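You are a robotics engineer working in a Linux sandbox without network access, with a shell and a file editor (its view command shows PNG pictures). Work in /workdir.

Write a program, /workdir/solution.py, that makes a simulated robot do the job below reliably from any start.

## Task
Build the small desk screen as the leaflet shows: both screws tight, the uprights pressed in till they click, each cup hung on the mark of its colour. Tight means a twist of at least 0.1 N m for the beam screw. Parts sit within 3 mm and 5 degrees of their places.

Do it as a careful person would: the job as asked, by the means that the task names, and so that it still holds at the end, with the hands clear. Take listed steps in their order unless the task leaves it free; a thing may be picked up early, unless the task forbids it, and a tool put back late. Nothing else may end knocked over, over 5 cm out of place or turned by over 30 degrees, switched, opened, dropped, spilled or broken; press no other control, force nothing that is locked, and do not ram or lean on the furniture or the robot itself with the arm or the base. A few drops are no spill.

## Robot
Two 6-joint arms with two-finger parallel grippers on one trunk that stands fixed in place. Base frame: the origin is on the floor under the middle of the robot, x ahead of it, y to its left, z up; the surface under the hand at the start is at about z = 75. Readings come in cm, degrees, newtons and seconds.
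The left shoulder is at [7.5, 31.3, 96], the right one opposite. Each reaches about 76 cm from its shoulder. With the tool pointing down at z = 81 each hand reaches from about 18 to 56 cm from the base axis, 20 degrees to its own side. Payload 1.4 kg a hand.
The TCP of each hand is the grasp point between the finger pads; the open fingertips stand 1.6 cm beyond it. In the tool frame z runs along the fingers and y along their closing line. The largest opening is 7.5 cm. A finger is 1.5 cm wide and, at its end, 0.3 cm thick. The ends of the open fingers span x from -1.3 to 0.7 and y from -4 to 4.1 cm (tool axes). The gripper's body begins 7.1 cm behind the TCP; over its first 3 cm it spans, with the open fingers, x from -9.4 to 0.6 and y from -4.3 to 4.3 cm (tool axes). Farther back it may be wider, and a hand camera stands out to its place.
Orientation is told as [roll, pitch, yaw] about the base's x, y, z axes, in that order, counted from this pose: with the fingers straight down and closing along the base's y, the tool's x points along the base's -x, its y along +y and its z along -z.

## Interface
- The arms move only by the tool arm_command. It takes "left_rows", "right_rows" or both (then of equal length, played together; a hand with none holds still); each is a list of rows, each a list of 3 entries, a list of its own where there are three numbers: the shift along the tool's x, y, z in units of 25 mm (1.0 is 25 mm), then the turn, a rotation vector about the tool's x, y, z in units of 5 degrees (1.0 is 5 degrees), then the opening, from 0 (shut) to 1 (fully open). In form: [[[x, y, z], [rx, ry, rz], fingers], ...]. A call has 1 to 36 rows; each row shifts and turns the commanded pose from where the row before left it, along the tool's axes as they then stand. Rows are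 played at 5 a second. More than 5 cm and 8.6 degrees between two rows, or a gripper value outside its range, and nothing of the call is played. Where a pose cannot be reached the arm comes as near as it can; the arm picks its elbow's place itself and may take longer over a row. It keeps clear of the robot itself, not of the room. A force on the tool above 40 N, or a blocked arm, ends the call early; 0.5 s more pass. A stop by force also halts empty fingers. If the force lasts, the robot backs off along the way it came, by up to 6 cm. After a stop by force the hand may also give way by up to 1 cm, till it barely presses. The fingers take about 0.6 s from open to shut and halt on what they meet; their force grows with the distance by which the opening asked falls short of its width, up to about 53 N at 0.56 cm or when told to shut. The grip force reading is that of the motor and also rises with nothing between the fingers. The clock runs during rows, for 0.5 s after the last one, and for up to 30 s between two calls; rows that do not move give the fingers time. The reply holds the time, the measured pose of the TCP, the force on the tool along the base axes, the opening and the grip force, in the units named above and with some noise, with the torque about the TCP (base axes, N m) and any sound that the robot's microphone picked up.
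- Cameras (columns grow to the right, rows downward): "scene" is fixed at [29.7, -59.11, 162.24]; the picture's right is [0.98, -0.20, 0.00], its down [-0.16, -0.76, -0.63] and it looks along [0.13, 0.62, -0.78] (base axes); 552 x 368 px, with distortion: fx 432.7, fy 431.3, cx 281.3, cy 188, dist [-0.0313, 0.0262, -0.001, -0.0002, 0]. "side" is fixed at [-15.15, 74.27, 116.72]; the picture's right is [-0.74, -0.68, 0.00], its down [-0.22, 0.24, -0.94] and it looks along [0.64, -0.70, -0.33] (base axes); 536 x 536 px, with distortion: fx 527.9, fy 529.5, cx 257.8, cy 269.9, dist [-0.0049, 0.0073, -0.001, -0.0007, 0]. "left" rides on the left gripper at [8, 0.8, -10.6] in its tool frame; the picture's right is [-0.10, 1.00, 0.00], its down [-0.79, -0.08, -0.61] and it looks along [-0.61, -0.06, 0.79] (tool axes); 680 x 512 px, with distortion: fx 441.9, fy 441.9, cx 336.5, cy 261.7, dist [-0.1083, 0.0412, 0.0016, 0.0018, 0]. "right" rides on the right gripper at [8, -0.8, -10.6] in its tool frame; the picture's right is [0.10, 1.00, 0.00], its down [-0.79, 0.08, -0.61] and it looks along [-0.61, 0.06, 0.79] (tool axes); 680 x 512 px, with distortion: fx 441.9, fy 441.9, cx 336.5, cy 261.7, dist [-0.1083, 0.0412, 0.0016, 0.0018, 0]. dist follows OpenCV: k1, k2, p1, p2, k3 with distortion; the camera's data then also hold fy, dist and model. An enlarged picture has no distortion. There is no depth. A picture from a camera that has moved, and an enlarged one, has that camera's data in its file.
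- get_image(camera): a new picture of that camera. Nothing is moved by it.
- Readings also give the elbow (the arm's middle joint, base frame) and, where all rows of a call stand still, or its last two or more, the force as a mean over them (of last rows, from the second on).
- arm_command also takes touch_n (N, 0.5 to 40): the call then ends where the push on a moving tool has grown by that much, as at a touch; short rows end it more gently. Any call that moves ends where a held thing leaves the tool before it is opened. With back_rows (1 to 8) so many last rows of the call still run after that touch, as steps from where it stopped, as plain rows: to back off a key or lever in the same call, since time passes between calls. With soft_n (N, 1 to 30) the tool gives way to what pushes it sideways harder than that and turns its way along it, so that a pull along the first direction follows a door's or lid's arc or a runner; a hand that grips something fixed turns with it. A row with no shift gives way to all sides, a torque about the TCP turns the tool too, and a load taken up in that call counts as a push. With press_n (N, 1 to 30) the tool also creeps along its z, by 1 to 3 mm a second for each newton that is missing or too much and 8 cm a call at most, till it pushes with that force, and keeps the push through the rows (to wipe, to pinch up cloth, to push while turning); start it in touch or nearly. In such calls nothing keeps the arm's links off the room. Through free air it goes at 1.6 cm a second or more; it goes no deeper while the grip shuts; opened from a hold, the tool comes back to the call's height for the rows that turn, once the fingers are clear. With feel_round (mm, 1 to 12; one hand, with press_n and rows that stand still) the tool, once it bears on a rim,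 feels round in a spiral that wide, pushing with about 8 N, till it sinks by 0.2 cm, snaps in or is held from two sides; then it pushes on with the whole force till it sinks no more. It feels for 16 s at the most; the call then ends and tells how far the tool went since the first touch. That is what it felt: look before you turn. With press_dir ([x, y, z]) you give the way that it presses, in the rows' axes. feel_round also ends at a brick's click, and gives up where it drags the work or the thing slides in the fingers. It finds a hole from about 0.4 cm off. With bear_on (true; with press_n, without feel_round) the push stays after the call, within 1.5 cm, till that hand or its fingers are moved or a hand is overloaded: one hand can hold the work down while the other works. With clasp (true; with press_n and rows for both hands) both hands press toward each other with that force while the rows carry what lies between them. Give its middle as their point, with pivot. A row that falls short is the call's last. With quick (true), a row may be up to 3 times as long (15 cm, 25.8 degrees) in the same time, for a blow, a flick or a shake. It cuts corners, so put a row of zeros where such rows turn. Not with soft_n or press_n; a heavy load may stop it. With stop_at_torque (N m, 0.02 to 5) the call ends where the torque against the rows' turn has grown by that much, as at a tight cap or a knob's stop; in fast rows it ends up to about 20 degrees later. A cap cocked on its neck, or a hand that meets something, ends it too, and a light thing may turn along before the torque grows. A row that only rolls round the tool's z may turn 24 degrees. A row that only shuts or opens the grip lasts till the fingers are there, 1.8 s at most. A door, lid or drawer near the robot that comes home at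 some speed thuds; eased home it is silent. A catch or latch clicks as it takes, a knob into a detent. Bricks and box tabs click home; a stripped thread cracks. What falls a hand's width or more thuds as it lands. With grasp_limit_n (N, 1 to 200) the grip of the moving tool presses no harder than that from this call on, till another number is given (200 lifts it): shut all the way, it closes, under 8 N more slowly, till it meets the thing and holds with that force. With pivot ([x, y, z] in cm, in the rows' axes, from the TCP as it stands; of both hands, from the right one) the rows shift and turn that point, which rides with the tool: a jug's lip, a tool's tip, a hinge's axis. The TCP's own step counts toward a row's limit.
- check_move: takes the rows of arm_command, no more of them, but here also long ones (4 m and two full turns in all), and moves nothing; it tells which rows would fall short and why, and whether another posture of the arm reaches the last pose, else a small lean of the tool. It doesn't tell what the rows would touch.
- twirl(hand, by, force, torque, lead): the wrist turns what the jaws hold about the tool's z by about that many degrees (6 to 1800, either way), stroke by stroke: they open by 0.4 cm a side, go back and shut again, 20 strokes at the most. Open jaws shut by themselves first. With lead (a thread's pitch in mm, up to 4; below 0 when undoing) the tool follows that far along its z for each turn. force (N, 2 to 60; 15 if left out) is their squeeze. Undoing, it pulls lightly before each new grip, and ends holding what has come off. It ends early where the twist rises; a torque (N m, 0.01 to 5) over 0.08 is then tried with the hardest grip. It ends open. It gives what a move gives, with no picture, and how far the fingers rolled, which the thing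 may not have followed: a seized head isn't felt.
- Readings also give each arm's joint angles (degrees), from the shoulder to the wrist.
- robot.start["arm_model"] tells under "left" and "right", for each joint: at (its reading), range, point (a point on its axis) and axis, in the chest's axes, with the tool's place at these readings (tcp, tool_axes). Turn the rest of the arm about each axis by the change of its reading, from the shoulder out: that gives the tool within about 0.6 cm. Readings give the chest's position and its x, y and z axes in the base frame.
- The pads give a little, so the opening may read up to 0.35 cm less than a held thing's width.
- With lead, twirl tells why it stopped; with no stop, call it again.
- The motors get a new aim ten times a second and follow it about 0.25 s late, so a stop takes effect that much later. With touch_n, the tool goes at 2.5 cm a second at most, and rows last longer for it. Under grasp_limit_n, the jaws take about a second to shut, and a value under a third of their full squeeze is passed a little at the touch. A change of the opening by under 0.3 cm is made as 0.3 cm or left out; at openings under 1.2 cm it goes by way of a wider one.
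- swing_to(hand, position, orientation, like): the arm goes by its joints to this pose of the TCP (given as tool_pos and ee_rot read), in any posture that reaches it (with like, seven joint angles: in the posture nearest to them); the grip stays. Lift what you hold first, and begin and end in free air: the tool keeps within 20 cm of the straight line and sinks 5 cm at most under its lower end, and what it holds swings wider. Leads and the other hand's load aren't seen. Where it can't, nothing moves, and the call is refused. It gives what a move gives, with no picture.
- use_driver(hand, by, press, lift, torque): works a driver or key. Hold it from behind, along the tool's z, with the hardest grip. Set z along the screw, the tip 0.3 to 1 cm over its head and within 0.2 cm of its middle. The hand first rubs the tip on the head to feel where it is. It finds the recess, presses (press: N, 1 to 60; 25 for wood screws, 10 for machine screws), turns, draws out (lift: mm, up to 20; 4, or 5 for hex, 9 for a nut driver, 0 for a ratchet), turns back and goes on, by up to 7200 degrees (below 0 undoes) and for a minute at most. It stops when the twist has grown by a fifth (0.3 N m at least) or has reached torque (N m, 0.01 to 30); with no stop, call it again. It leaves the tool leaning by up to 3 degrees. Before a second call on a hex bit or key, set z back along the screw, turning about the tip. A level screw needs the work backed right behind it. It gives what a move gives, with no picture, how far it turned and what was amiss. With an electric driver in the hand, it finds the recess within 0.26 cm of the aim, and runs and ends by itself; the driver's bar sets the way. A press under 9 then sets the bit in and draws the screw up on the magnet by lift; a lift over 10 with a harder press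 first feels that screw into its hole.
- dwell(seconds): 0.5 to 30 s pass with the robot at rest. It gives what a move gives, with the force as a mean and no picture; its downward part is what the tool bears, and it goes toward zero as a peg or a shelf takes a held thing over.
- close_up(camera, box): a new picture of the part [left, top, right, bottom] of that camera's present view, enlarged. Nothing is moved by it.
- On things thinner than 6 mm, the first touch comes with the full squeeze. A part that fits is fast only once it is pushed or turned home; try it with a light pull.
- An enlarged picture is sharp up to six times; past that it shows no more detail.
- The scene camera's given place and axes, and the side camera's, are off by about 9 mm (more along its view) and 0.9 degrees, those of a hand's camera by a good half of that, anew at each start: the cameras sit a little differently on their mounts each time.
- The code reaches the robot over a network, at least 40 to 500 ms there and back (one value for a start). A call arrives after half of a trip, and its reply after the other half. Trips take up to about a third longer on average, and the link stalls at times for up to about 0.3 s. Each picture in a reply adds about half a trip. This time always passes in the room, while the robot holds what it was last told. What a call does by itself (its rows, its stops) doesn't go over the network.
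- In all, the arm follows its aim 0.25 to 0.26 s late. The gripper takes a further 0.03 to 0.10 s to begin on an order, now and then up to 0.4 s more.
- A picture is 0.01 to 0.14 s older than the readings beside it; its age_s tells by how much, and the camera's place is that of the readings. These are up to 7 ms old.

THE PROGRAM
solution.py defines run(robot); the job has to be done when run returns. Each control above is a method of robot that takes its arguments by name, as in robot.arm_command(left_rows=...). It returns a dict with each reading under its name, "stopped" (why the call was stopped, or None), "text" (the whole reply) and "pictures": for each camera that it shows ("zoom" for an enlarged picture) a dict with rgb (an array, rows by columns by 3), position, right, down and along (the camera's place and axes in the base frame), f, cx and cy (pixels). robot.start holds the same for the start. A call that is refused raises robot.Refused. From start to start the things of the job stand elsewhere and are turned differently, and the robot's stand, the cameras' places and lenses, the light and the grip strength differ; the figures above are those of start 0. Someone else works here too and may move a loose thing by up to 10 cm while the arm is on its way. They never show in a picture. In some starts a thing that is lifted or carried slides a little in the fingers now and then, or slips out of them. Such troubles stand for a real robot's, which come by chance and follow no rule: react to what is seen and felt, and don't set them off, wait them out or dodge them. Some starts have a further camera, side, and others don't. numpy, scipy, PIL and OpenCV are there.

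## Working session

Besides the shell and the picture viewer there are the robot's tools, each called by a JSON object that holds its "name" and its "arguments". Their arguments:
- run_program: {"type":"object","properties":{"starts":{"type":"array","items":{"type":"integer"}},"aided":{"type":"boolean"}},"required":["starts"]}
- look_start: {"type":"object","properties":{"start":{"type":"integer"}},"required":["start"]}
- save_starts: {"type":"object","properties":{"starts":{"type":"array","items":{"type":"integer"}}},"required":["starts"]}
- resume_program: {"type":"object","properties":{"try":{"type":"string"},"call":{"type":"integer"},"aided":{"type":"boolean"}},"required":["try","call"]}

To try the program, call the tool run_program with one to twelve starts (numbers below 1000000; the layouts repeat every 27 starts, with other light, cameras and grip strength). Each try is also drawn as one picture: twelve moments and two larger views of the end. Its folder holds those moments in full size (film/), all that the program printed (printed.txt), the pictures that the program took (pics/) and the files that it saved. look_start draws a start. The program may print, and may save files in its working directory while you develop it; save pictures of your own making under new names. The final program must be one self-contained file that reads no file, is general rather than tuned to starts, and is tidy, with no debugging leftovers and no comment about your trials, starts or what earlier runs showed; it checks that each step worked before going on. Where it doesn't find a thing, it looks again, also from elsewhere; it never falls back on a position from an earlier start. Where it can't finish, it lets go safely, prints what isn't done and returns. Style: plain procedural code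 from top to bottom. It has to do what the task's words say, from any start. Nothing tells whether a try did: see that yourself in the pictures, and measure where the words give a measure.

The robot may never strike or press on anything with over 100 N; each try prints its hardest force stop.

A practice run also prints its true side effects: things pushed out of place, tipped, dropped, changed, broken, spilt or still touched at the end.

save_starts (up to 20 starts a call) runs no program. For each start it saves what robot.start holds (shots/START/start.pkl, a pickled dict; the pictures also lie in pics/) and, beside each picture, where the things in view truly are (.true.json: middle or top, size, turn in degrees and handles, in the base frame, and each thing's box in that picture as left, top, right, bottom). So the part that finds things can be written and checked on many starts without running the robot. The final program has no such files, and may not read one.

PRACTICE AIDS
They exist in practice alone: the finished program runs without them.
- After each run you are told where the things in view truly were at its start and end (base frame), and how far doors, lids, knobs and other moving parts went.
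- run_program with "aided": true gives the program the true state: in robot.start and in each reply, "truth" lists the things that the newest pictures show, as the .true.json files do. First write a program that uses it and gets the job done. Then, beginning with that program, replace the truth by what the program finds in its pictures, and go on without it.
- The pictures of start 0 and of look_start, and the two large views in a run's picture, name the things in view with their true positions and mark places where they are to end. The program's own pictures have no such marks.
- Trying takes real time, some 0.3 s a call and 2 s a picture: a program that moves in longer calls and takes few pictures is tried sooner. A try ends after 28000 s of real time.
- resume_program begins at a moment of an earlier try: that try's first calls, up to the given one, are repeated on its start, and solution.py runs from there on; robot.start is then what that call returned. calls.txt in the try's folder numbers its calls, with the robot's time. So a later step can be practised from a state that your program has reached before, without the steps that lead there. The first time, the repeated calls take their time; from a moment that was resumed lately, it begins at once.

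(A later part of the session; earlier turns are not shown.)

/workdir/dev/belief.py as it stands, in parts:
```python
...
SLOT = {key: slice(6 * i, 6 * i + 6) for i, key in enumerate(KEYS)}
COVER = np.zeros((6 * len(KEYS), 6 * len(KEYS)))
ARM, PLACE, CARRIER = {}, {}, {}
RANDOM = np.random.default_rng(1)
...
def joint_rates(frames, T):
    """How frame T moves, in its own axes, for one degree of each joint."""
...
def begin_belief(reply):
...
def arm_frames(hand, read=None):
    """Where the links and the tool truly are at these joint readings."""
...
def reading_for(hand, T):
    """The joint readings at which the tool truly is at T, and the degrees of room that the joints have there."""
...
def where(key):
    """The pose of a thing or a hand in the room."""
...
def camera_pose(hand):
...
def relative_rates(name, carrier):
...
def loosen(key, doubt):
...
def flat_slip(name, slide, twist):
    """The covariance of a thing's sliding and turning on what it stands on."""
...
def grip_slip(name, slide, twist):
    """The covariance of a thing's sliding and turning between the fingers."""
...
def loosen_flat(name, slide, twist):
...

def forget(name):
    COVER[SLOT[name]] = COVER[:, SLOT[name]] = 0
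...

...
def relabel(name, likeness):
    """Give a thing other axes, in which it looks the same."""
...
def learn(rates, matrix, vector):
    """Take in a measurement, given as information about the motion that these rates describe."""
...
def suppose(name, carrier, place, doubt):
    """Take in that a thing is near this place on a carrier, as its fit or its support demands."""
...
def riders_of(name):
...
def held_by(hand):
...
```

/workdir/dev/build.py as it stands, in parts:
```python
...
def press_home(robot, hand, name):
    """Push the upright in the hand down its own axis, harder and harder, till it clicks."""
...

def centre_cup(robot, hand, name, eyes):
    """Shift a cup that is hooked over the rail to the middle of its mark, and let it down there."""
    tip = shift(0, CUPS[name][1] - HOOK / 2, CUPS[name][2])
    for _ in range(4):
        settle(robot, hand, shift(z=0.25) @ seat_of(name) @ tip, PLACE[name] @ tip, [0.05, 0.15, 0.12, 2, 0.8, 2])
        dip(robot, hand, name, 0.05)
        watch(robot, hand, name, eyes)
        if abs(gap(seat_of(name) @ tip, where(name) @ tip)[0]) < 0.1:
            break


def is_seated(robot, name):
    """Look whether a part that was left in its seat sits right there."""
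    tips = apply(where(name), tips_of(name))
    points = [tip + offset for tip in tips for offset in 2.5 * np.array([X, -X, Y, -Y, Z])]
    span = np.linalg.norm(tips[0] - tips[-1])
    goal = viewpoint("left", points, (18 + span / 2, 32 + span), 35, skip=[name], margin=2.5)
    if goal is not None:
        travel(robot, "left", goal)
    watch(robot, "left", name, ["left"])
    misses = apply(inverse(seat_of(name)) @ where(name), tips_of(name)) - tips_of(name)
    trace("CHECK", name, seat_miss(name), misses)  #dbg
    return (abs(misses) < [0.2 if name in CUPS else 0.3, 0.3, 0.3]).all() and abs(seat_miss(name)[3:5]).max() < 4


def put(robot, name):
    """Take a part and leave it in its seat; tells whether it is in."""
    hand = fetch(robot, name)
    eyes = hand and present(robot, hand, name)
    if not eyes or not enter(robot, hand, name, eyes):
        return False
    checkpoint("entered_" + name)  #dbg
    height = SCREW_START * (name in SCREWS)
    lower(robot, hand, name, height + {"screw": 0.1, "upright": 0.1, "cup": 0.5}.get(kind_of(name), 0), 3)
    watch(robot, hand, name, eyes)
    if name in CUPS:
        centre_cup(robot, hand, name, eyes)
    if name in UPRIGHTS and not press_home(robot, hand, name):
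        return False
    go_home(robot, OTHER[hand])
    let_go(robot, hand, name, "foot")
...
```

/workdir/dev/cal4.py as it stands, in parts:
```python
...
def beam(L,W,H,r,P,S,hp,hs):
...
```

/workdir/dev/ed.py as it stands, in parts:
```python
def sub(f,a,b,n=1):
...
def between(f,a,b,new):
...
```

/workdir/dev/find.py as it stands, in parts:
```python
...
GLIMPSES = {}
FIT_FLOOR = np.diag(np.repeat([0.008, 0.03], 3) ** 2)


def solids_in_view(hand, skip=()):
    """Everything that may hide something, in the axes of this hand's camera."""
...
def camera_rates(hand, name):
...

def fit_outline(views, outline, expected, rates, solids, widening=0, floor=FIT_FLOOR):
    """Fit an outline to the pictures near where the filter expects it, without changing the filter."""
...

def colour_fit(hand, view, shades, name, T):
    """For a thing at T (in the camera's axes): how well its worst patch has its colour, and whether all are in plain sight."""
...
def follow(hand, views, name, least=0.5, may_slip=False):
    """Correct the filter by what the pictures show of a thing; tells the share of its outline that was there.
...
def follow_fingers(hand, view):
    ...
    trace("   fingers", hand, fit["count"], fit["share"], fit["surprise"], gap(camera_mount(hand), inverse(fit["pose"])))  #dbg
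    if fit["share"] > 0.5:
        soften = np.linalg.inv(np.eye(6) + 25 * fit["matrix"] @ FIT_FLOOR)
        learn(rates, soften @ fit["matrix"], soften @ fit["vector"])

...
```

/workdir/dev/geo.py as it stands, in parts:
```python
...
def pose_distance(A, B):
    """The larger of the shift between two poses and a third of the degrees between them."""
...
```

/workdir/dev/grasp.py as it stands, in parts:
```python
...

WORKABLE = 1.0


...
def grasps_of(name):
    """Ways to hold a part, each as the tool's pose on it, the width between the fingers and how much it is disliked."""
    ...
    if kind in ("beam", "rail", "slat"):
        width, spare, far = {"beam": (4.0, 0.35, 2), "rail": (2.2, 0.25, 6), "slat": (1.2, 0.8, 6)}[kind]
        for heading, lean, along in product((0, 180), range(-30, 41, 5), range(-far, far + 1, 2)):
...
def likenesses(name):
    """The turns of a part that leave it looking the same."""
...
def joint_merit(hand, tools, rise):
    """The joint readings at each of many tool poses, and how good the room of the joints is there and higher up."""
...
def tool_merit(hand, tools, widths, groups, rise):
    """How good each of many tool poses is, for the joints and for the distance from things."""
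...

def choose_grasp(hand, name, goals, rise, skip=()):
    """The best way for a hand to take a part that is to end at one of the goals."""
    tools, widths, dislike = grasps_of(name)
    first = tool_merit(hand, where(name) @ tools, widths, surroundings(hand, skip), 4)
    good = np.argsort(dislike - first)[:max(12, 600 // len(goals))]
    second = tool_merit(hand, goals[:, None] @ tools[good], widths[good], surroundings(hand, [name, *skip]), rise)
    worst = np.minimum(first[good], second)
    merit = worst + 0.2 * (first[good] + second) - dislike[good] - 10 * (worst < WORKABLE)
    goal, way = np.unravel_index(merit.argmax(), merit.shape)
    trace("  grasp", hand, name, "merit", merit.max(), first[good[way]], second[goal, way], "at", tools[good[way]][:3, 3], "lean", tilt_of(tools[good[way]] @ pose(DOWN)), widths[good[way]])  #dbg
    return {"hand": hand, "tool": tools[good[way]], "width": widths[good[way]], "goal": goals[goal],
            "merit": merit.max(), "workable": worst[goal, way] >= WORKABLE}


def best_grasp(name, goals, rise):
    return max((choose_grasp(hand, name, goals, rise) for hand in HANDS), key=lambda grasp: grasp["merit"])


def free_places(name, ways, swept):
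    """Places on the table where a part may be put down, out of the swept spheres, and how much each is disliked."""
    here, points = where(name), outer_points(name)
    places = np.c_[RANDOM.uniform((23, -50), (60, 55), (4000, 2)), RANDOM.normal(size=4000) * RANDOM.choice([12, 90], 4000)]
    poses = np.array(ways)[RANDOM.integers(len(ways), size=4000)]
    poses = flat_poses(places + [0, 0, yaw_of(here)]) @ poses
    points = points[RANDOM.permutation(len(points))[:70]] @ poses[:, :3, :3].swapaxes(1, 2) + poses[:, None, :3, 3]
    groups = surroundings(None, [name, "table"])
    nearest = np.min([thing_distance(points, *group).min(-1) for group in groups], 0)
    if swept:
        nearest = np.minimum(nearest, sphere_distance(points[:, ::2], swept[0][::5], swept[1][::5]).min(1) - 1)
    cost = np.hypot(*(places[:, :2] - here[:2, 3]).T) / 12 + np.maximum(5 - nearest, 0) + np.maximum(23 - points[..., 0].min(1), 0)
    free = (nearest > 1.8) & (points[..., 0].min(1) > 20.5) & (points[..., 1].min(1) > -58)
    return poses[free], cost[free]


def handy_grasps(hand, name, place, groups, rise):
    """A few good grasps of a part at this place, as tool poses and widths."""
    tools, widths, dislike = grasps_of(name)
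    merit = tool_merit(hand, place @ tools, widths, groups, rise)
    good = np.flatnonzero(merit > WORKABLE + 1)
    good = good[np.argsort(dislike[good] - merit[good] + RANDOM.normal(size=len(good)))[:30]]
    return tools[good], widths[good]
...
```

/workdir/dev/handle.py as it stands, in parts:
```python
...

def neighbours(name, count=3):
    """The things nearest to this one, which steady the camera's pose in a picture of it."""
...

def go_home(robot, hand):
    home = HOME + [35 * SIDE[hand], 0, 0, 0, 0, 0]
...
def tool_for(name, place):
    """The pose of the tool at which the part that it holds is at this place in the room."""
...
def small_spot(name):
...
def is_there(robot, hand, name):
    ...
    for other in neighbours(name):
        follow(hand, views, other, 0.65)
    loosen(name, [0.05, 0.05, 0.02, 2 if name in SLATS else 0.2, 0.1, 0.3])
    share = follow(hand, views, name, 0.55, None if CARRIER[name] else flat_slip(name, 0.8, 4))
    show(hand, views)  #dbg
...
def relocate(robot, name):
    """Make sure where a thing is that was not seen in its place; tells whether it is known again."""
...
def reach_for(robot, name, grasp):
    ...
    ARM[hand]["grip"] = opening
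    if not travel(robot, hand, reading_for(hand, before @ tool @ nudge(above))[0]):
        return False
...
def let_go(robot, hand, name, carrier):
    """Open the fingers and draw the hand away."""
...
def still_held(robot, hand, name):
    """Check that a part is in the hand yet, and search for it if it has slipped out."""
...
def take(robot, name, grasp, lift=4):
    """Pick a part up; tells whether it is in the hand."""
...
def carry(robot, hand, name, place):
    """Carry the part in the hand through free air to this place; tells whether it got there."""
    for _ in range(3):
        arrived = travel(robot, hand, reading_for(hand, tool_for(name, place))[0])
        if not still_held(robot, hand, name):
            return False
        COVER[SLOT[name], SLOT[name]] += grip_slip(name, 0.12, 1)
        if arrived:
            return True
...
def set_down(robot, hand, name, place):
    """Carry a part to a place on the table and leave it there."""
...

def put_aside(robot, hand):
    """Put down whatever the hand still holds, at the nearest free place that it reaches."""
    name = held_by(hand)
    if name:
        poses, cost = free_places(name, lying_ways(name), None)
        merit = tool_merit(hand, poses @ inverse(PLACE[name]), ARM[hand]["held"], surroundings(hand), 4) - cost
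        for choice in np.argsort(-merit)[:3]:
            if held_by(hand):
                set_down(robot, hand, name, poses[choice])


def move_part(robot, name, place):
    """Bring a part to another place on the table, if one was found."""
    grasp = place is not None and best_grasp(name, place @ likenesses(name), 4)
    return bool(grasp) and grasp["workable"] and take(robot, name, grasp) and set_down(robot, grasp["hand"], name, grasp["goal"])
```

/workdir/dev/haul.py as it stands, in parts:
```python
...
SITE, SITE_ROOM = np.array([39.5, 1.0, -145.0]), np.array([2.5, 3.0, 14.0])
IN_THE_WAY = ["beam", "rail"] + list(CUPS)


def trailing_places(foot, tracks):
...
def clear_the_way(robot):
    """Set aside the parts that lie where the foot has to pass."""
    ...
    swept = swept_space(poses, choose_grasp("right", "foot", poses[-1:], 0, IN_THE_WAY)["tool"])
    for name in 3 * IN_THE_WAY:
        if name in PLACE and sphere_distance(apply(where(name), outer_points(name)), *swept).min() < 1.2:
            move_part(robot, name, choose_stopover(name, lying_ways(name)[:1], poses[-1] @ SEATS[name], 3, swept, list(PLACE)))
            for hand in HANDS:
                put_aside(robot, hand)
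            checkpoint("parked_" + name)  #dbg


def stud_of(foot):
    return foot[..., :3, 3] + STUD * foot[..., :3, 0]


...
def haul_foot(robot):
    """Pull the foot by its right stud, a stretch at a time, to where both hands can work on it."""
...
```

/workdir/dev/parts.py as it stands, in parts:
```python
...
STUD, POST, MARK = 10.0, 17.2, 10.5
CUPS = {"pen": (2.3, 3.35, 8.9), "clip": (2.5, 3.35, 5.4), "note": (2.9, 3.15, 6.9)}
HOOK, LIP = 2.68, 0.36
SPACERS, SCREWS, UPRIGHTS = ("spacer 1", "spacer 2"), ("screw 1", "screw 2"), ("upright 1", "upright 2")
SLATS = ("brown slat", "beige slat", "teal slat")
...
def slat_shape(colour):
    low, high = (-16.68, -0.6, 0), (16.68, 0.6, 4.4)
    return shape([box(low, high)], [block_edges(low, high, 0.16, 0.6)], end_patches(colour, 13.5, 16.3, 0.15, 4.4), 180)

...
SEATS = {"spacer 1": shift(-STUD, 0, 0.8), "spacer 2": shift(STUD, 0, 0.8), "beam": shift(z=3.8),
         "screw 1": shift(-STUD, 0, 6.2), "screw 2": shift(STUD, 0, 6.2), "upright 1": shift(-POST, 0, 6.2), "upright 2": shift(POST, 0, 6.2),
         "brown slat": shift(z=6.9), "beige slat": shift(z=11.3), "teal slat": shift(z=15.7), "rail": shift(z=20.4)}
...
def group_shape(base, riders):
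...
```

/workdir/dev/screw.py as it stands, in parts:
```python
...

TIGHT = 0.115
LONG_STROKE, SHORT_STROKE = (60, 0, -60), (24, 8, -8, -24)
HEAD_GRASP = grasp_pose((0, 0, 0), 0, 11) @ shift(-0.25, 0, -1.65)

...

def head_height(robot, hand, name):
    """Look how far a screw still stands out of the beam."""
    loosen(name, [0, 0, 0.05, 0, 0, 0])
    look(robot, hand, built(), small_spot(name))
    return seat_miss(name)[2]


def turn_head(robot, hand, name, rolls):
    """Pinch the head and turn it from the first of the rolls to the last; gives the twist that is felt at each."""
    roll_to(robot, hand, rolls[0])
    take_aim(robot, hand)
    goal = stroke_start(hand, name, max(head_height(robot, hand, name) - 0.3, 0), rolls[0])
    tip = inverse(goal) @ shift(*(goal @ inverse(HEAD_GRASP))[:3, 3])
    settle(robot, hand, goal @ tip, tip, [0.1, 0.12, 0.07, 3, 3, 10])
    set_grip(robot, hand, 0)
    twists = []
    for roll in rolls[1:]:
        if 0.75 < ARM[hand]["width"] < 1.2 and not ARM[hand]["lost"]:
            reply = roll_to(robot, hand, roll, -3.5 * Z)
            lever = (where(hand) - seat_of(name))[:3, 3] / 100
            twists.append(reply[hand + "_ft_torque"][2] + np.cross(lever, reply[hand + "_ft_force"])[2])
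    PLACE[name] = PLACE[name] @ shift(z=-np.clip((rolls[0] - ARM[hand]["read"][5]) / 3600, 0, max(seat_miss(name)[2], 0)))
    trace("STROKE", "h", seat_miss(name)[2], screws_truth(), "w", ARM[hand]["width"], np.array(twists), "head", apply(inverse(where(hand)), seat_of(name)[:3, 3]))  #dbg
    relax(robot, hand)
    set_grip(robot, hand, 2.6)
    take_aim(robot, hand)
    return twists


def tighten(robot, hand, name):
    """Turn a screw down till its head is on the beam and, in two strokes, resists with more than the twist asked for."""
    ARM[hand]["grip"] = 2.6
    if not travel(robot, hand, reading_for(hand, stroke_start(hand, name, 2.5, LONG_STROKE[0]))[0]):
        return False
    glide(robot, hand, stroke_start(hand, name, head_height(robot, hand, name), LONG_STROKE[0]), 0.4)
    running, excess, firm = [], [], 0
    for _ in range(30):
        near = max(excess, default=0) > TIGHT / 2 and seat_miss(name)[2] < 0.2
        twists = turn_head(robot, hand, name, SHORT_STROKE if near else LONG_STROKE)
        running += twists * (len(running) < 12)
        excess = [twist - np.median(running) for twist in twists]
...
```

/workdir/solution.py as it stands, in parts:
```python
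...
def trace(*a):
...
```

View /tmp/g.png

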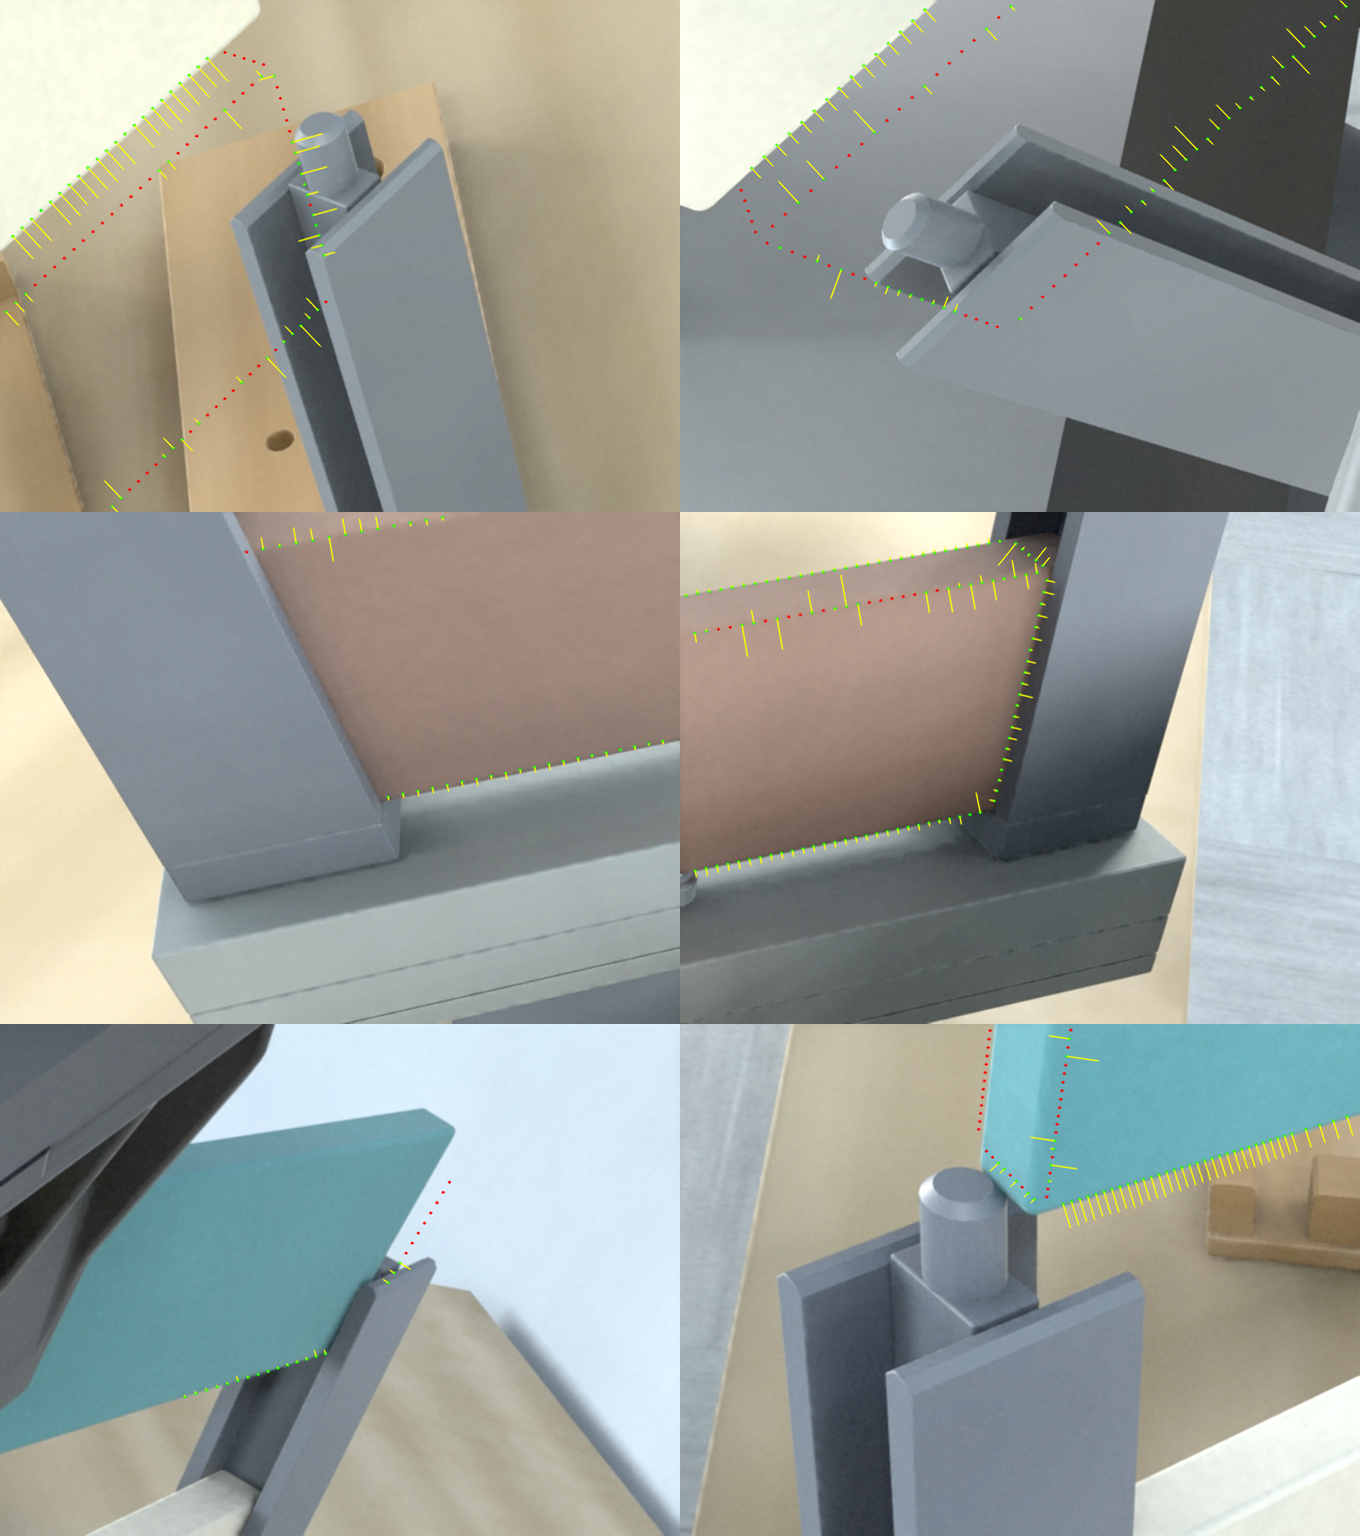

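```bash
cd /workdir/dev; python3 - <<'EOF'
import ed
ed.sub('parts.py','block_edges(low, high, 0.16, 0.6)','block_edges(low, high, 0.12, 0.6)')
# ---- find.py
ed.between('find.py','def fit_outline(','def colour_fit(','''def softened(fit, doubt):
    """A fit whose information allows for errors of this covariance, which its pictures don't show."""
    factor = np.linalg.inv(np.eye(6) + fit["matrix"] @ doubt)
    return {**fit, "matrix": factor @ fit["matrix"], "vector": factor @ fit["vector"]}


def fit_outline(views, outline, expected, rates, solids, widening=0, floor=FIT_FLOOR):
    """Fit an outline to the pictures near where the filter expects it, without changing the filter."""
    cover = rates @ COVER @ rates.T + floor + widening
    T = search_pose(views, outline, expected, cover, solids, RANDOM)
    T, matrix, vector, share, count = refine_pose(views, outline, T, expected, cover, solids)
    move = gap(expected, T)
    return softened({"rates": rates, "matrix": matrix, "vector": vector + matrix @ move, "pose": T,
                     "share": share, "count": count, "surprise": move @ np.linalg.solve(cover, move)}, floor)


def fit_thing(hand, views, name, widening=0):
    """Fit a thing, as one piece with the parts that ride on it."""
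    riders, expected = riders_of(name), inverse(camera_pose(hand)) @ where(name)
    fit = fit_outline(views, group_shape(name, riders), expected, camera_rates(hand, name), solids_in_view(hand, [name, *riders]),
                      widening, FIT_FLOOR * (6 if riders else 1))
    return softened(fit, END_ON_DOUBT) if name in SLATS and CARRIER[name] == hand else fit


''')
ed.sub('find.py','''FIT_FLOOR = np.diag(np.repeat([0.008, 0.03], 3) ** 2)
''','''FIT_FLOOR = np.diag(np.repeat([0.008, 0.03], 3) ** 2)
END_ON_DOUBT = np.diag(np.square([0.5, 0.02, 0.4, 1, 1.5, 0.1]))
''')
ed.sub('find.py','''    if fit["share"] > 0.5:
        soften = np.linalg.inv(np.eye(6) + 25 * fit["matrix"] @ FIT_FLOOR)
        learn(rates, soften @ fit["matrix"], soften @ fit["vector"])''','''    if fit["share"] > 0.5:
        fit = softened(fit, 25 * FIT_FLOOR)
        learn(rates, fit["matrix"], fit["vector"])''')
# ---- belief.py
ed.sub('belief.py','''def forget(name):''','''def loosen_grip(name, slide, twist):
    COVER[SLOT[name], SLOT[name]] += grip_slip(name, slide, twist)


def forget(name):''')
# ---- grasp.py
ed.sub('grasp.py','WORKABLE = 1.0\n','WORKABLE, COMFORTABLE = 1.0, 4.0\n')
ed.sub('grasp.py','"slat": (1.2, 0.8, 6)','"slat": (1.2, 1.4, 6)')
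ed.between('grasp.py','def choose_grasp(',None,'''def choose_grasp(hand, name, goals, rise, skip=()):
    """The best way for a hand to take a part that is to end at one of the goals; its ease is the merit of the worse end."""
    tools, widths, dislike = grasps_of(name)
    first = tool_merit(hand, where(name) @ tools, widths, surroundings(hand, skip), 4)
    good = np.argsort(dislike - first)[:max(12, 600 // len(goals))]
    second = tool_merit(hand, goals[:, None] @ tools[good], widths[good], surroundings(hand, [name, *skip]), rise)
    ease = np.minimum(first[good], second)
    merit = ease + 0.2 * (first[good] + second) - dislike[good] - 10 * (ease < WORKABLE)
    goal, way = np.unravel_index(merit.argmax(), merit.shape)
    trace("  grasp", hand, name, "merit", merit.max(), first[good[way]], second[goal, way], "at", tools[good[way]][:3, 3], "lean", tilt_of(tools[good[way]] @ pose(DOWN)), widths[good[way]])  #dbg
    return {"hand": hand, "tool": tools[good[way]], "width": widths[good[way]], "goal": goals[goal], "merit": merit.max(),
            "ease": ease[goal, way]}


def best_grasp(name, goals, rise):
    return max((choose_grasp(hand, name, goals, rise) for hand in HANDS), key=lambda grasp: grasp["merit"])


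def free_places(name, ways, groups, swept=None):
    """Places on the table where a part may be put down, clear of things and of the swept spheres, and how much each is disliked."""
    here, points = where(name), outer_points(name)
    places = np.c_[RANDOM.uniform((23, -46), (60, 55), (4000, 2)), RANDOM.normal(size=4000) * RANDOM.choice([12, 90], 4000)]
    poses = flat_poses(places + [0, 0, yaw_of(here)]) @ np.array(ways)[RANDOM.integers(len(ways), size=4000)]
    points = points[RANDOM.permutation(len(points))[:70]] @ poses[:, :3, :3].swapaxes(1, 2) + poses[:, None, :3, 3]
    nearest = np.min([thing_distance(points, *group).min(-1) for group in groups], 0)
    if swept:
        nearest = np.minimum(nearest, sphere_distance(points[:, ::2], swept[0][::5], swept[1][::5]).min(1) - 1)
    cost = np.hypot(*(places[:, :2] - here[:2, 3]).T) / 15 + np.maximum(5 - nearest, 0) + np.maximum(23 - points[..., 0].min(1), 0)
    order = [k for k in np.argsort(cost) if nearest[k] > 1.8 and points[k, :, 0].min() > 20.5 and points[k, :, 1].min() > -50]
    return poses[order], cost[order]


def handy_grasps(hand, name, place, groups, rise):
    """A few good grasps of a part at this place, also for the part turned round: tool poses, widths and merits."""
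    tools, widths, dislike = grasps_of(name)
    merit = tool_merit(hand, place @ tools, widths, groups, rise)
    good = np.flatnonzero(merit > WORKABLE)
    good = good[np.argsort(dislike[good] - merit[good] + RANDOM.normal(size=len(good)) / 2)[:14]]
    turns = likenesses(name)[::9 if name in SPACERS + SCREWS else 1]
    return np.reshape(turns[:, None] @ tools[good], (-1, 4, 4)), np.tile(widths[good], len(turns)), np.tile(merit[good], len(turns))


def choose_stopover(name, ways, seat, rise, swept=None, ahead=()):
    """A place on the table to which a part can be brought now, and from which it can later go to its seat, and its ease.

    By that time the groups of solids ahead stand on the table, too.
    """
    present = surroundings(None, [name, "table"])
    poses, cost = (column[:900] for column in free_places(name, ways, present + list(ahead), swept))
    legs = [[(hand, *handy_grasps(hand, name, where(name), surroundings(hand), 4), surroundings(hand, [name])) for hand in HANDS],
            [(hand, *handy_grasps(hand, name, seat, surroundings(hand, list(PLACE) if ahead else [name]), rise),
              surroundings(hand, [name]) + list(ahead)) for hand in HANDS]]
    legs = [[way for way in leg if len(way[1])] for leg in legs]
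    if not len(poses) or not all(legs):
        return None, -99
    ease = np.min([np.max([np.minimum(joint_merit(hand, poses[:, None] @ tools, 4)[1], merits).max(1)
                           for hand, tools, _, merits, _ in leg], 0) for leg in legs], 0)
    best = np.argsort(cost - 2 * np.minimum(ease, 6))[:30]
    ease = np.min([np.max([np.minimum(tool_merit(hand, poses[best, None] @ tools, widths, groups, 4), merits).max(1)
                           for hand, tools, widths, merits, groups in leg], 0) for leg in legs], 0)
    choice = np.argmax(2 * np.minimum(ease, 6) - cost[best])
    trace("  stopover", name, poses[best[choice]][:3, 3], yaw_of(poses[best[choice]]), "ease", ease[choice], "cost", cost[best[choice]], len(poses))  #dbg
    return poses[best[choice]], ease[choice]


def way_out(hand, tool, width, groups):
    """A pose some way up and back from this one that is clear of things, with a clear line between the two."""
    ends = [shift(z=up) @ tool @ shift(z=-back) for up, back in product((0, 2, 4, 6, 8, 11), repeat=2) if 3 < up + back < 15]
    ways = [straight_way(hand, tool, end, 8) for end in ends]
    clear = clearance(hand, np.vstack([reads for reads, _ in ways]), width, groups, others=[]).reshape(len(ends), 8)
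    room = np.array([room.min() for _, room in ways])
    length = np.array([pose_distance(tool, end) for end in ends])
    merit = 8 * np.minimum(clear.min(1), 0.3) + np.minimum(clear[:, -1], 2.5) + np.minimum(room, 6) / 2 + np.minimum(room - 1, 0) * 3
    return ends[np.argmax(merit - length / 8)]
''')
# ---- handle.py
ed.between('handle.py','def neighbours(','def go_home','''def neighbours(name):
    """The things on the table nearest to this one, which steady the camera's pose in a picture of it."""
    others = [other for other in riders_of(None) if other != name]
    return sorted(others, key=lambda other: np.linalg.norm((where(name) - where(other))[:3, 3]))[:3]


''')
ed.sub('handle.py','''        follow(hand, views, other, 0.65)
''','''        follow(hand, views, other, 0.65, other == CARRIER[name])
''')
ed.sub('handle.py','''0.55, None if CARRIER[name] else flat_slip(name, 0.8, 4))''','''0.55, True)''')
ed.sub('handle.py','''    if not travel(robot, hand, reading_for(hand, before @ tool @ nudge(above))[0]):''','''    if not travel_to(robot, hand, before @ tool @ nudge(above)):''')
ed.sub('handle.py','''        arrived = travel(robot, hand, reading_for(hand, tool_for(name, place))[0])
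''','''        arrived = travel_to(robot, hand, tool_for(name, place))
''')
ed.sub('handle.py','''        COVER[SLOT[name], SLOT[name]] += grip_slip(name, 0.12, 1)
''','''        loosen_grip(name, 0.12, 1)
''')
ed.between('handle.py','def put_aside(',None,'''def put_aside(robot, hand):
    """Put down whatever the hand still holds, at the nearest free place that it reaches."""
    name = held_by(hand)
    if name:
        ways = [way for way in lying_ways(name) if tilt_of(way) < 1] or lying_ways(name)
        poses, cost = free_places(name, ways, surroundings(None, [name, "table"]))
        ease = tool_merit(hand, poses @ inverse(PLACE[name]), ARM[hand]["held"], surroundings(hand), 4)
        for choice in np.argsort(cost - 2 * np.minimum(ease, 6))[:3]:
            if held_by(hand) and ease[choice] > 0:
                set_down(robot, hand, name, poses[choice])


def move_part(robot, name, place):
    """Bring a part to another place on the table; tells whether it is there."""
    grasp = best_grasp(name, place @ likenesses(name), 4)
    return grasp["ease"] > WORKABLE and take(robot, name, grasp) and set_down(robot, grasp["hand"], name, grasp["goal"])
''')
# ---- haul.py
ed.between('haul.py','    for name in 3 * IN_THE_WAY','def stud_of','''    for name in 3 * IN_THE_WAY:
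        if name in PLACE and sphere_distance(apply(where(name), outer_points(name)), *swept).min() < 1.2:
            place, ease = choose_stopover(name, lying_ways(name)[:1], poses[-1] @ SEATS[name], 3, swept, [(poses[-1], SCREEN)])
            if ease > WORKABLE:
                move_part(robot, name, place)
            for hand in HANDS:
                put_aside(robot, hand)
            checkpoint("parked_" + name)  #dbg


''')
ed.sub('haul.py','''IN_THE_WAY = ["beam", "rail"] + list(CUPS)
''','''IN_THE_WAY = ["beam", "rail"] + list(CUPS)
SCREEN = [box((-21, -8, 0), (21, 8, 1)), box((-21, -3, 0), (21, 3, 22))]
''')
EOF
cat > mate.py <<'EOF'
from haul import *
# ---------------------------------------------------------------- putting a part in its seat
# For each kind: the places on it where it first meets what takes it; then, for each narrow place
# that it has to pass, how far above its seat that is and the miss allowed along and about its axes.

SCREW_START = 0.52
TIPS = {"spacer": [(0, 0, 0)], "beam": [(-STUD, 0, 0), (STUD, 0, 0)], "screw": [(0, 0, -2)], "upright": [(0, 0, -1.8)],
        "slat": [(-16.5, 0, 0), (16.5, 0, 0)], "rail": [(-POST, 0, 0), (POST, 0, 0)]}
GATES = {"spacer": [(4.0, [0.05, 0.05, 0.12, 1.2, 1.2, 90])],
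         "beam": [(1.0, [0.05, 0.05, 0.12, 1, 0.4, 0.25])],
         "screw": [(2.0, [0.04, 0.04, 0.1, 2, 2, 90])],
         "upright": [(1.8, [0.04, 0.04, 0.12, 0.8, 0.8, 1])],
         "slat": [(1.1, [0.05, 0.1, 0.18, 1.5, 0.4, 0.35]), (0, [0.15, 0.08, 0.18, 1.5, 0.4, 0.3])],
         "rail": [(1.1, [0.06, 0.06, 0.12, 1.5, 0.4, 0.25])],
         "cup": [(1.5, [0.15, 0.06, 0.15, 1, 1.5, 1])]}
SUPPORTS = {"screw": ["beam"], "upright": ["beam"], "slat": UPRIGHTS, "rail": UPRIGHTS, "cup": ["rail"]}


def tips_of(name):
    return np.array([(0, CUPS[name][1] - LIP, CUPS[name][2] - 1.9)] if name in CUPS else TIPS[kind_of(name)])


def tip_of(name):
    return shift(*np.mean(tips_of(name), 0))


def gates_of(name):
    stack = SEATS["rail"][2, 3] - SEATS[name][2, 3] if name in SLATS else 0
    return [(stack + height, np.array(room)) for height, room in GATES[kind_of(name)]]


def entry_of(name):
    """How high above its seat a part first meets what takes it."""
    return gates_of(name)[0][0]


def seat_of(name):
    """Where a part belongs in the room, going by the parts that take it."""
    supports = SUPPORTS.get(kind_of(name), [])
    if supports == UPRIGHTS:
        left, right = (apply(where(upright), (0, 0, 14.2)) for upright in UPRIGHTS)
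        along = unit(right - left)
        across = unit(np.cross(Z, along))
        return pose(np.c_[along, across, np.cross(along, across)], (left + right) / 2) @ inverse(SEATS["rail"]) @ SEATS[name]
    return where(supports[0]) @ inverse(SEATS[supports[0]]) @ SEATS[name] if supports else where("foot") @ SEATS[name]


def seat_miss(name):
    """How the part stands to its seat, in the seat's axes."""
    return gap(seat_of(name), where(name))


def tip_misses(name):
    """How far each tip of the part is from its place, in the seat's axes."""
    return apply(inverse(seat_of(name)) @ where(name), tips_of(name)) - tips_of(name)


def after_contact(hand):
    """Pressing may have shifted things a little: the arm in its play, the foot on the table, a part in the fingers."""
    loosen((hand, "slack"), np.full(6, 0.1))
    loosen_flat("foot", 0.03, 0.1)
    if held_by(hand):
        loosen_grip(held_by(hand), 0.03, 1.2 if held_by(hand) in SLATS else 0.4)


def post_watcher(robot, hand, name):
    """Bring the other hand's camera to where it sees the part meet its seat."""
    seat, entry = seat_of(name), entry_of(name)
    tips = apply(shift(z=entry + 0.3) @ seat, tips_of(name))
    points = [tip + offset for tip in tips for offset in 1.3 * np.array([X, -X, Y, -Y, 0 * Z])]
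    others = reading_for(hand, np.array([tool_for(name, shift(z=up) @ seat) for up in (entry, entry + 3, entry / 2, 0)]))[0]
    span = np.linalg.norm(tips[0] - tips[-1])
    set_grip(robot, OTHER[hand], 0.5)
    for _ in range(2):
        goal = viewpoint(OTHER[hand], points, (15 + span / 2, 30 + span), 20, others, camera_pose(hand)[:3, 2], [name], 2.5)
        if goal is not None and travel(robot, OTHER[hand], goal):
            return True
    return False


def watch(robot, name, eyes):
    """Look closely at a part and at its seat; tells for the part and for the foot whether it was seen."""
    spots = [(tip, 3.5 if name in SPACERS else 2.5) for tip in apply(where(name), tips_of(name))]
    loosen(name, [0.01, 0.01, 0.01, 0.1, 0.1, 0.1])
    seen = {name: False, "foot": False}
    for eye in eyes:
        shares = look(robot, eye, ["foot", *SUPPORTS.get(kind_of(name), []), name], spots)
        seen = {key: seen[key] or shares[key] > 0 for key in seen}
        trace("  watch", eye, name, list(shares.values()), seat_miss(name), "sd", np.sqrt(np.diag(relative_rates(name, "foot") @ COVER @ relative_rates(name, "foot").T)))  #dbg
    return seen


def shoulder_line(hand, name):
    """How far the part's tip moves for one degree of the shoulder."""
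    return joint_rates(arm_frames(hand), shift(*(where(name) @ tip_of(name))[:3, 3]))[:3] @ SHOULDER


def line_up(robot, hand, name, eyes, place, room):
    """Hold a part just above this place, where a turn of the shoulder alone will bring it there; tells whether it is near."""
    tip = tip_of(name)
    for attempt in range(6):
        line = shoulder_line(hand, name)
        goal = shift(*2 * room[2] * line / line[2]) @ seat_of(name) @ place
        miss = np.linalg.norm(gap(where(name) @ tip, goal @ tip) / room)
        if not still_held(robot, hand, name) or reading_for(hand, tool_for(name, goal))[1] < 0:
            return False
        if attempt == 5 or attempt and miss < 1.6:
            return miss < 4
        if pose_distance(where(name), goal) > 1.2:
            glide(robot, hand, tool_for(name, shift(z=0.2) @ goal), 0.4)
        settle(robot, hand, goal @ tip, PLACE[name] @ tip, room, 14)
        watch(robot, name, eyes)


def dip(robot, hand, name, height):
    """Lower the part by the shoulder alone, till it is this high above its seat or clearly bears on something."""
    for extra in (0.2, 0.6, 1.0, 1.5, 2.0):
        heights = tip_misses(name)[:, 2]
        left = heights.mean() - height
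        if left < 0.05 or np.ptp(heights) > 0.8:
            break
        rest, angle = rest_aim(hand, ARM[hand]["read"]), left / -shoulder_line(hand, name)[2]
        play(robot, hand, [rest + SHOULDER * (FRICTION + extra + angle / 2)] * 2 + [rest + SHOULDER * angle / 2])
        trace("   dip", extra, seat_miss(name))  #dbg
    after_contact(hand)


def fetch(robot, name):
    """Take a part in a way that suits its seat, by way of another place if that makes it easier; tells whether it is in a hand."""
    seat, rise = seat_of(name) @ shift(z=SCREW_START * (name in SCREWS)), entry_of(name) + 2
    grasp = best_grasp(name, seat @ likenesses(name), rise)
    if grasp["ease"] < COMFORTABLE:
        place, ease = choose_stopover(name, lying_ways(name), seat, rise)
        if ease > max(WORKABLE, grasp["ease"] + 1.5):
            if not move_part(robot, name, place):
                return False
            grasp = best_grasp(name, seat @ likenesses(name), rise)
    if grasp["ease"] < WORKABLE or not take(robot, name, grasp, max(4, rise - seat_miss(name)[2]) if CARRIER[name] == "foot" else 4):
        return False
    relabel(name, inverse(grasp["goal"]) @ seat)
    return True


def present(robot, hand, name):
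    """Hold a part a little above its seat; tells which cameras see it there."""
    staging = shift(0, -2, entry_of(name) + 0.7) if name in CUPS else shift(z=entry_of(name) + 2)
    if not carry(robot, hand, name, seat_of(name) @ staging):
        return []
    eyes = [hand] + [OTHER[hand]] * post_watcher(robot, hand, name)
    if not watch(robot, name, eyes)["foot"]:
        relocate(robot, "foot")
        return []
    glide(robot, hand, tool_for(name, shift(z=entry_of(name) + 0.6) @ seat_of(name)), 0.4)
    return eyes


def pass_gate(robot, hand, name, eyes, height, room):
    """Bring the tips of a part past a narrow place, trying a little to one side or another where one bears on its rim."""
    depth, aside = 0.55 if name in SLATS else 0.4, np.zeros(2)
    for attempt in range(6):
        if not line_up(robot, hand, name, eyes, shift(*aside, height), room):
            return False
        dip(robot, hand, name, height - depth)
        watch(robot, name, eyes)
        heights = tip_misses(name)[:, 2]
        trace("ENTER", name, attempt, height, heights, seat_miss(name))  #dbg
        if heights.max() < height - depth / 2:
            return True
        away = np.clip((heights[0] - heights[-1]) / 4, -0.1, 0.1) * (name in SLATS)
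        aside = RANDOM.normal(size=2) * 0.06 * (attempt > 0) + (away, 0)
    return False


def lower(robot, hand, name, eyes, height):
    """Lower a part that has entered its seat till it is this high above it, or gets no farther."""
    stalls = 0
    while seat_miss(name)[2] > height + 0.1 and stalls < 2:
        before = seat_miss(name)[2]
        goal = max(before - 1.5, height - 0.1)
        glide(robot, hand, tool_for(name, shift(z=goal) @ seat_of(name)), 0.3, -3 * Z)
        trace("LOWER", seat_miss(name))  #dbg
        stalls += seat_miss(name)[2] > (before + goal) / 2
    after_contact(hand)
    watch(robot, name, eyes)
EOF
python3 - <<'EOF'
import ed
ed.sub('screw.py','''TIGHT = 0.115
LONG_STROKE, SHORT_STROKE = (60, 0, -60), (24, 8, -8, -24)
''','''TIGHT, WRIST_DRAG = 0.115, 0.05
LONG_STROKE, SHORT_STROKE = (84, 28, -28, -84), (27, 9, -9, -27)
RUNNING_TWISTS = []
''')
ed.between('screw.py','def head_height(',None,'''def head_height(robot, hand, name):
    """Look how far a screw still stands out of the beam."""
    loosen(name, [0, 0, 0.05, 0, 0, 0])
    look(robot, hand, ["foot", "beam", name], small_spot(name))
    return seat_miss(name)[2]


def pinch_head(robot, hand, name, roll):
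    """Set the fingertips on the beam beside a screw's head, with the wrist at this roll, and shut them."""
    roll_to(robot, hand, roll)
    take_aim(robot, hand)
    head_height(robot, hand, name)
    goal = stroke_start(hand, name, 0.08, roll)
    tip = inverse(goal) @ shift(*(goal @ inverse(HEAD_GRASP))[:3, 3])
    settle(robot, hand, goal @ tip, tip, [0.1, 0.1, 0.1, 3, 3, 10], 6)
    play(robot, hand, [rest_aim(hand, ARM[hand]["read"]) + SHOULDER * (FRICTION + 0.6)] * 2)
    set_grip(robot, hand, 0)


def turn_head(robot, hand, name, rolls):
    """Pinch the head and turn it from the first of the rolls to the last; gives the twist that is felt at each of the others."""
    pinch_head(robot, hand, name, rolls[0])
    twists = []
    for roll in rolls[1:]:
        if 0.75 < ARM[hand]["width"] < 1.2 and not ARM[hand]["lost"]:
            reply = roll_to(robot, hand, roll, -3.5 * Z)
            lever = (where(hand) - seat_of(name))[:3, 3] / 100
            twists.append(reply[hand + "_ft_torque"][2] + np.cross(lever, reply[hand + "_ft_force"])[2])
    PLACE[name] = PLACE[name] @ shift(z=-np.clip((rolls[0] - ARM[hand]["read"][5]) / 3600, 0, max(seat_miss(name)[2], 0)))
    trace("STROKE", "h", seat_miss(name)[2], screws_truth(), "w", ARM[hand]["width"], np.array(twists), "head", apply(inverse(where(hand)), seat_of(name)[:3, 3]))  #dbg
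    relax(robot, hand)
    set_grip(robot, hand, 2.6)
    take_aim(robot, hand)
    after_contact(hand)
    return np.array(twists)


def tighten(robot, hand, name):
    """Turn a screw down till its head is on the beam and, in three strokes, resists with more than the twist asked for."""
    ARM[hand]["grip"] = 2.6
    if not travel_to(robot, hand, stroke_start(hand, name, 2.5, LONG_STROKE[0])):
        return False
    head_height(robot, hand, name)
    glide(robot, hand, stroke_start(hand, name, 0.4, LONG_STROKE[0]), 0.4)
    near, firm = False, 0
    for _ in range(24):
        twists = turn_head(robot, hand, name, SHORT_STROKE if near else LONG_STROKE)
        if seat_miss(name)[2] > 0.2:
            RUNNING_TWISTS.extend(twists)
        elif len(twists):
            excess = twists - np.median(RUNNING_TWISTS + [WRIST_DRAG])
            firm += len(excess) > 1 and excess.mean() > TIGHT
            near = excess[-1] > TIGHT / 2 or excess.mean() > TIGHT / 2
        if firm == 3:
            break
    glide(robot, hand, shift(z=3) @ where(hand), 0.6)
    return firm > 0
''')
ed.between('build.py','def centre_cup(',None,'''def centre_cup(robot, hand, name, eyes):
    """Shift a cup that is hooked over the rail to the middle of its mark, and let it down there."""
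    tip = shift(0, CUPS[name][1] - HOOK / 2, CUPS[name][2])
    for _ in range(4):
        settle(robot, hand, shift(z=0.25) @ seat_of(name) @ tip, PLACE[name] @ tip, [0.05, 0.15, 0.12, 2, 0.8, 2])
        dip(robot, hand, name, 0.05)
        watch(robot, name, eyes)
        if abs(gap(seat_of(name) @ tip, where(name) @ tip)[0]) < 0.1:
            break


def suppose_seated(name, doubt):
    seat = inverse(where("foot")) @ seat_of(name) @ shift(z=SCREW_START * (name in SCREWS))
    relabel(name, spin(Z, -gap(seat, PLACE[name])[5] * (name in SPACERS + SCREWS)))
    suppose(name, "foot", seat, doubt)


def is_seated(robot, name):
    """Look whether a part that was left in its seat sits right there."""
    tips = apply(where(name), tips_of(name))
    points = [tip + offset for tip in tips for offset in 2.5 * np.array([X, -X, Y, -Y, Z])]
    span = np.linalg.norm(tips[0] - tips[-1])
    for hand in ("left", "right", "left"):
        go_home(robot, OTHER[hand])
        goal = viewpoint(hand, points, (18 + span / 2, 32 + span), 35, skip=[name], margin=2.5)
        if goal is not None and travel(robot, hand, goal) and watch(robot, name, [hand])[name]:
            trace("CHECK", name, seat_miss(name), tip_misses(name))  #dbg
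            return (abs(tip_misses(name)) < 0.3).all() and abs(seat_miss(name)[3:5]).max() < 4
    if name not in UPRIGHTS:
        find_again(robot, name)
    return False


def put(robot, name):
    """Take a part and leave it in its seat; tells whether it is in."""
    if CARRIER[name] not in HANDS and not fetch(robot, name):
        return False
    hand = CARRIER[name]
    eyes = present(robot, hand, name)
    if not eyes or not all(pass_gate(robot, hand, name, eyes, *gate) for gate in gates_of(name)):
        return False
    checkpoint("entered_" + name)  #dbg
    height = {"screw": SCREW_START + 0.1, "upright": 0.1, "cup": 0.5}.get(kind_of(name), 0)
    lower(robot, hand, name, eyes, height)
    if not still_held(robot, hand, name) or tip_misses(name)[:, 2].max() > height + 0.6:
        return False
    if name in CUPS:
        centre_cup(robot, hand, name, eyes)
    if name in UPRIGHTS and not press_home(robot, hand, name):
        return False
    go_home(robot, OTHER[hand])
    let_go(robot, hand, name, "foot")
    loosen(name, [0.15, 0.15, 0.4, 2, 2, 2])
    after_contact(hand)
    suppose_seated(name, [0.03, 0.03, 0.1, 0.5, 0.5, 1] if name in SCREWS else [0.3, 0.15, 0.3, 1.5, 1, 1])
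    if name in SCREWS:
        checkpoint("in_" + name)  #dbg
        return tighten(robot, hand, name)
    if not is_seated(robot, name) and name not in UPRIGHTS:
        return False
    if name not in CUPS:
        suppose_seated(name, [0.03, 0.03, 0.03, 0.15, 0.15, 0.7] if name in UPRIGHTS else [0.1, 0.07, 0.03, 0.3, 0.15, 0.3])
    return True


def lift_out(robot, hand):
    """Raise a part that hasn't gone into its seat till it is clear of it."""
    name = held_by(hand)
    if "foot" in PLACE and np.linalg.norm(seat_miss(name)[:2]) < 3:
        glide(robot, hand, shift(z=max(entry_of(name) + 2 - seat_miss(name)[2], 0)) @ where(hand), 0.4)


def do_step(robot, name):
    """Fit one part, trying again where that fails, and with a fresh grasp every other time; tells whether it is in."""
    for attempt in range(6):
        if name not in PLACE or "foot" not in PLACE:
            break
        done = tighten(robot, "left", name) if name in SCREWS and CARRIER[name] == "foot" else put(robot, name)
        trace("PUT", name, done, [r for r in against_truth() if r[0] == name])  #dbg
        if done:
            return True
        if CARRIER.get(name) in HANDS:
            lift_out(robot, CARRIER[name])
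            if attempt % 2 and name not in SCREWS + UPRIGHTS:
                put_aside(robot, CARRIER[name])
    return False


def build(robot, undone):
    """Do the steps in their order, and strike each from the list once it is done."""
    if not survey(robot):
        return
    checkpoint("survey")  #dbg
    clear_the_way(robot)
    if not haul_foot(robot):
        return
    checkpoint("haul")  #dbg
    assemble(robot, undone)


def assemble(robot, undone):
    while undone:
        trace("=====", undone[0])  #dbg
        if not do_step(robot, undone[0]):
            break
        checkpoint("done_" + undone[0])  #dbg
        undone.pop(0)


def job(robot):
    undone = list(SEATS)
    begin_belief(robot.start)
    begin_driving(robot)
    build(robot, undone)
    for hand in HANDS:
        put_aside(robot, hand)
        go_home(robot, hand)
    print("Not done: " + ", ".join(undone) if undone else "The desk screen is built.")
''')
EOF
python3 mk.py devrun x1; python3 -m pyflakes ../solution.py 2>/dev/null | head -20; python3 -c "import sys; sys.path.insert(0,'/workdir'); import solution"; cat x1.py
```

```text
def body(robot):
    job(robot); final_truth(robot)
def run(robot): harness(robot,body)
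```

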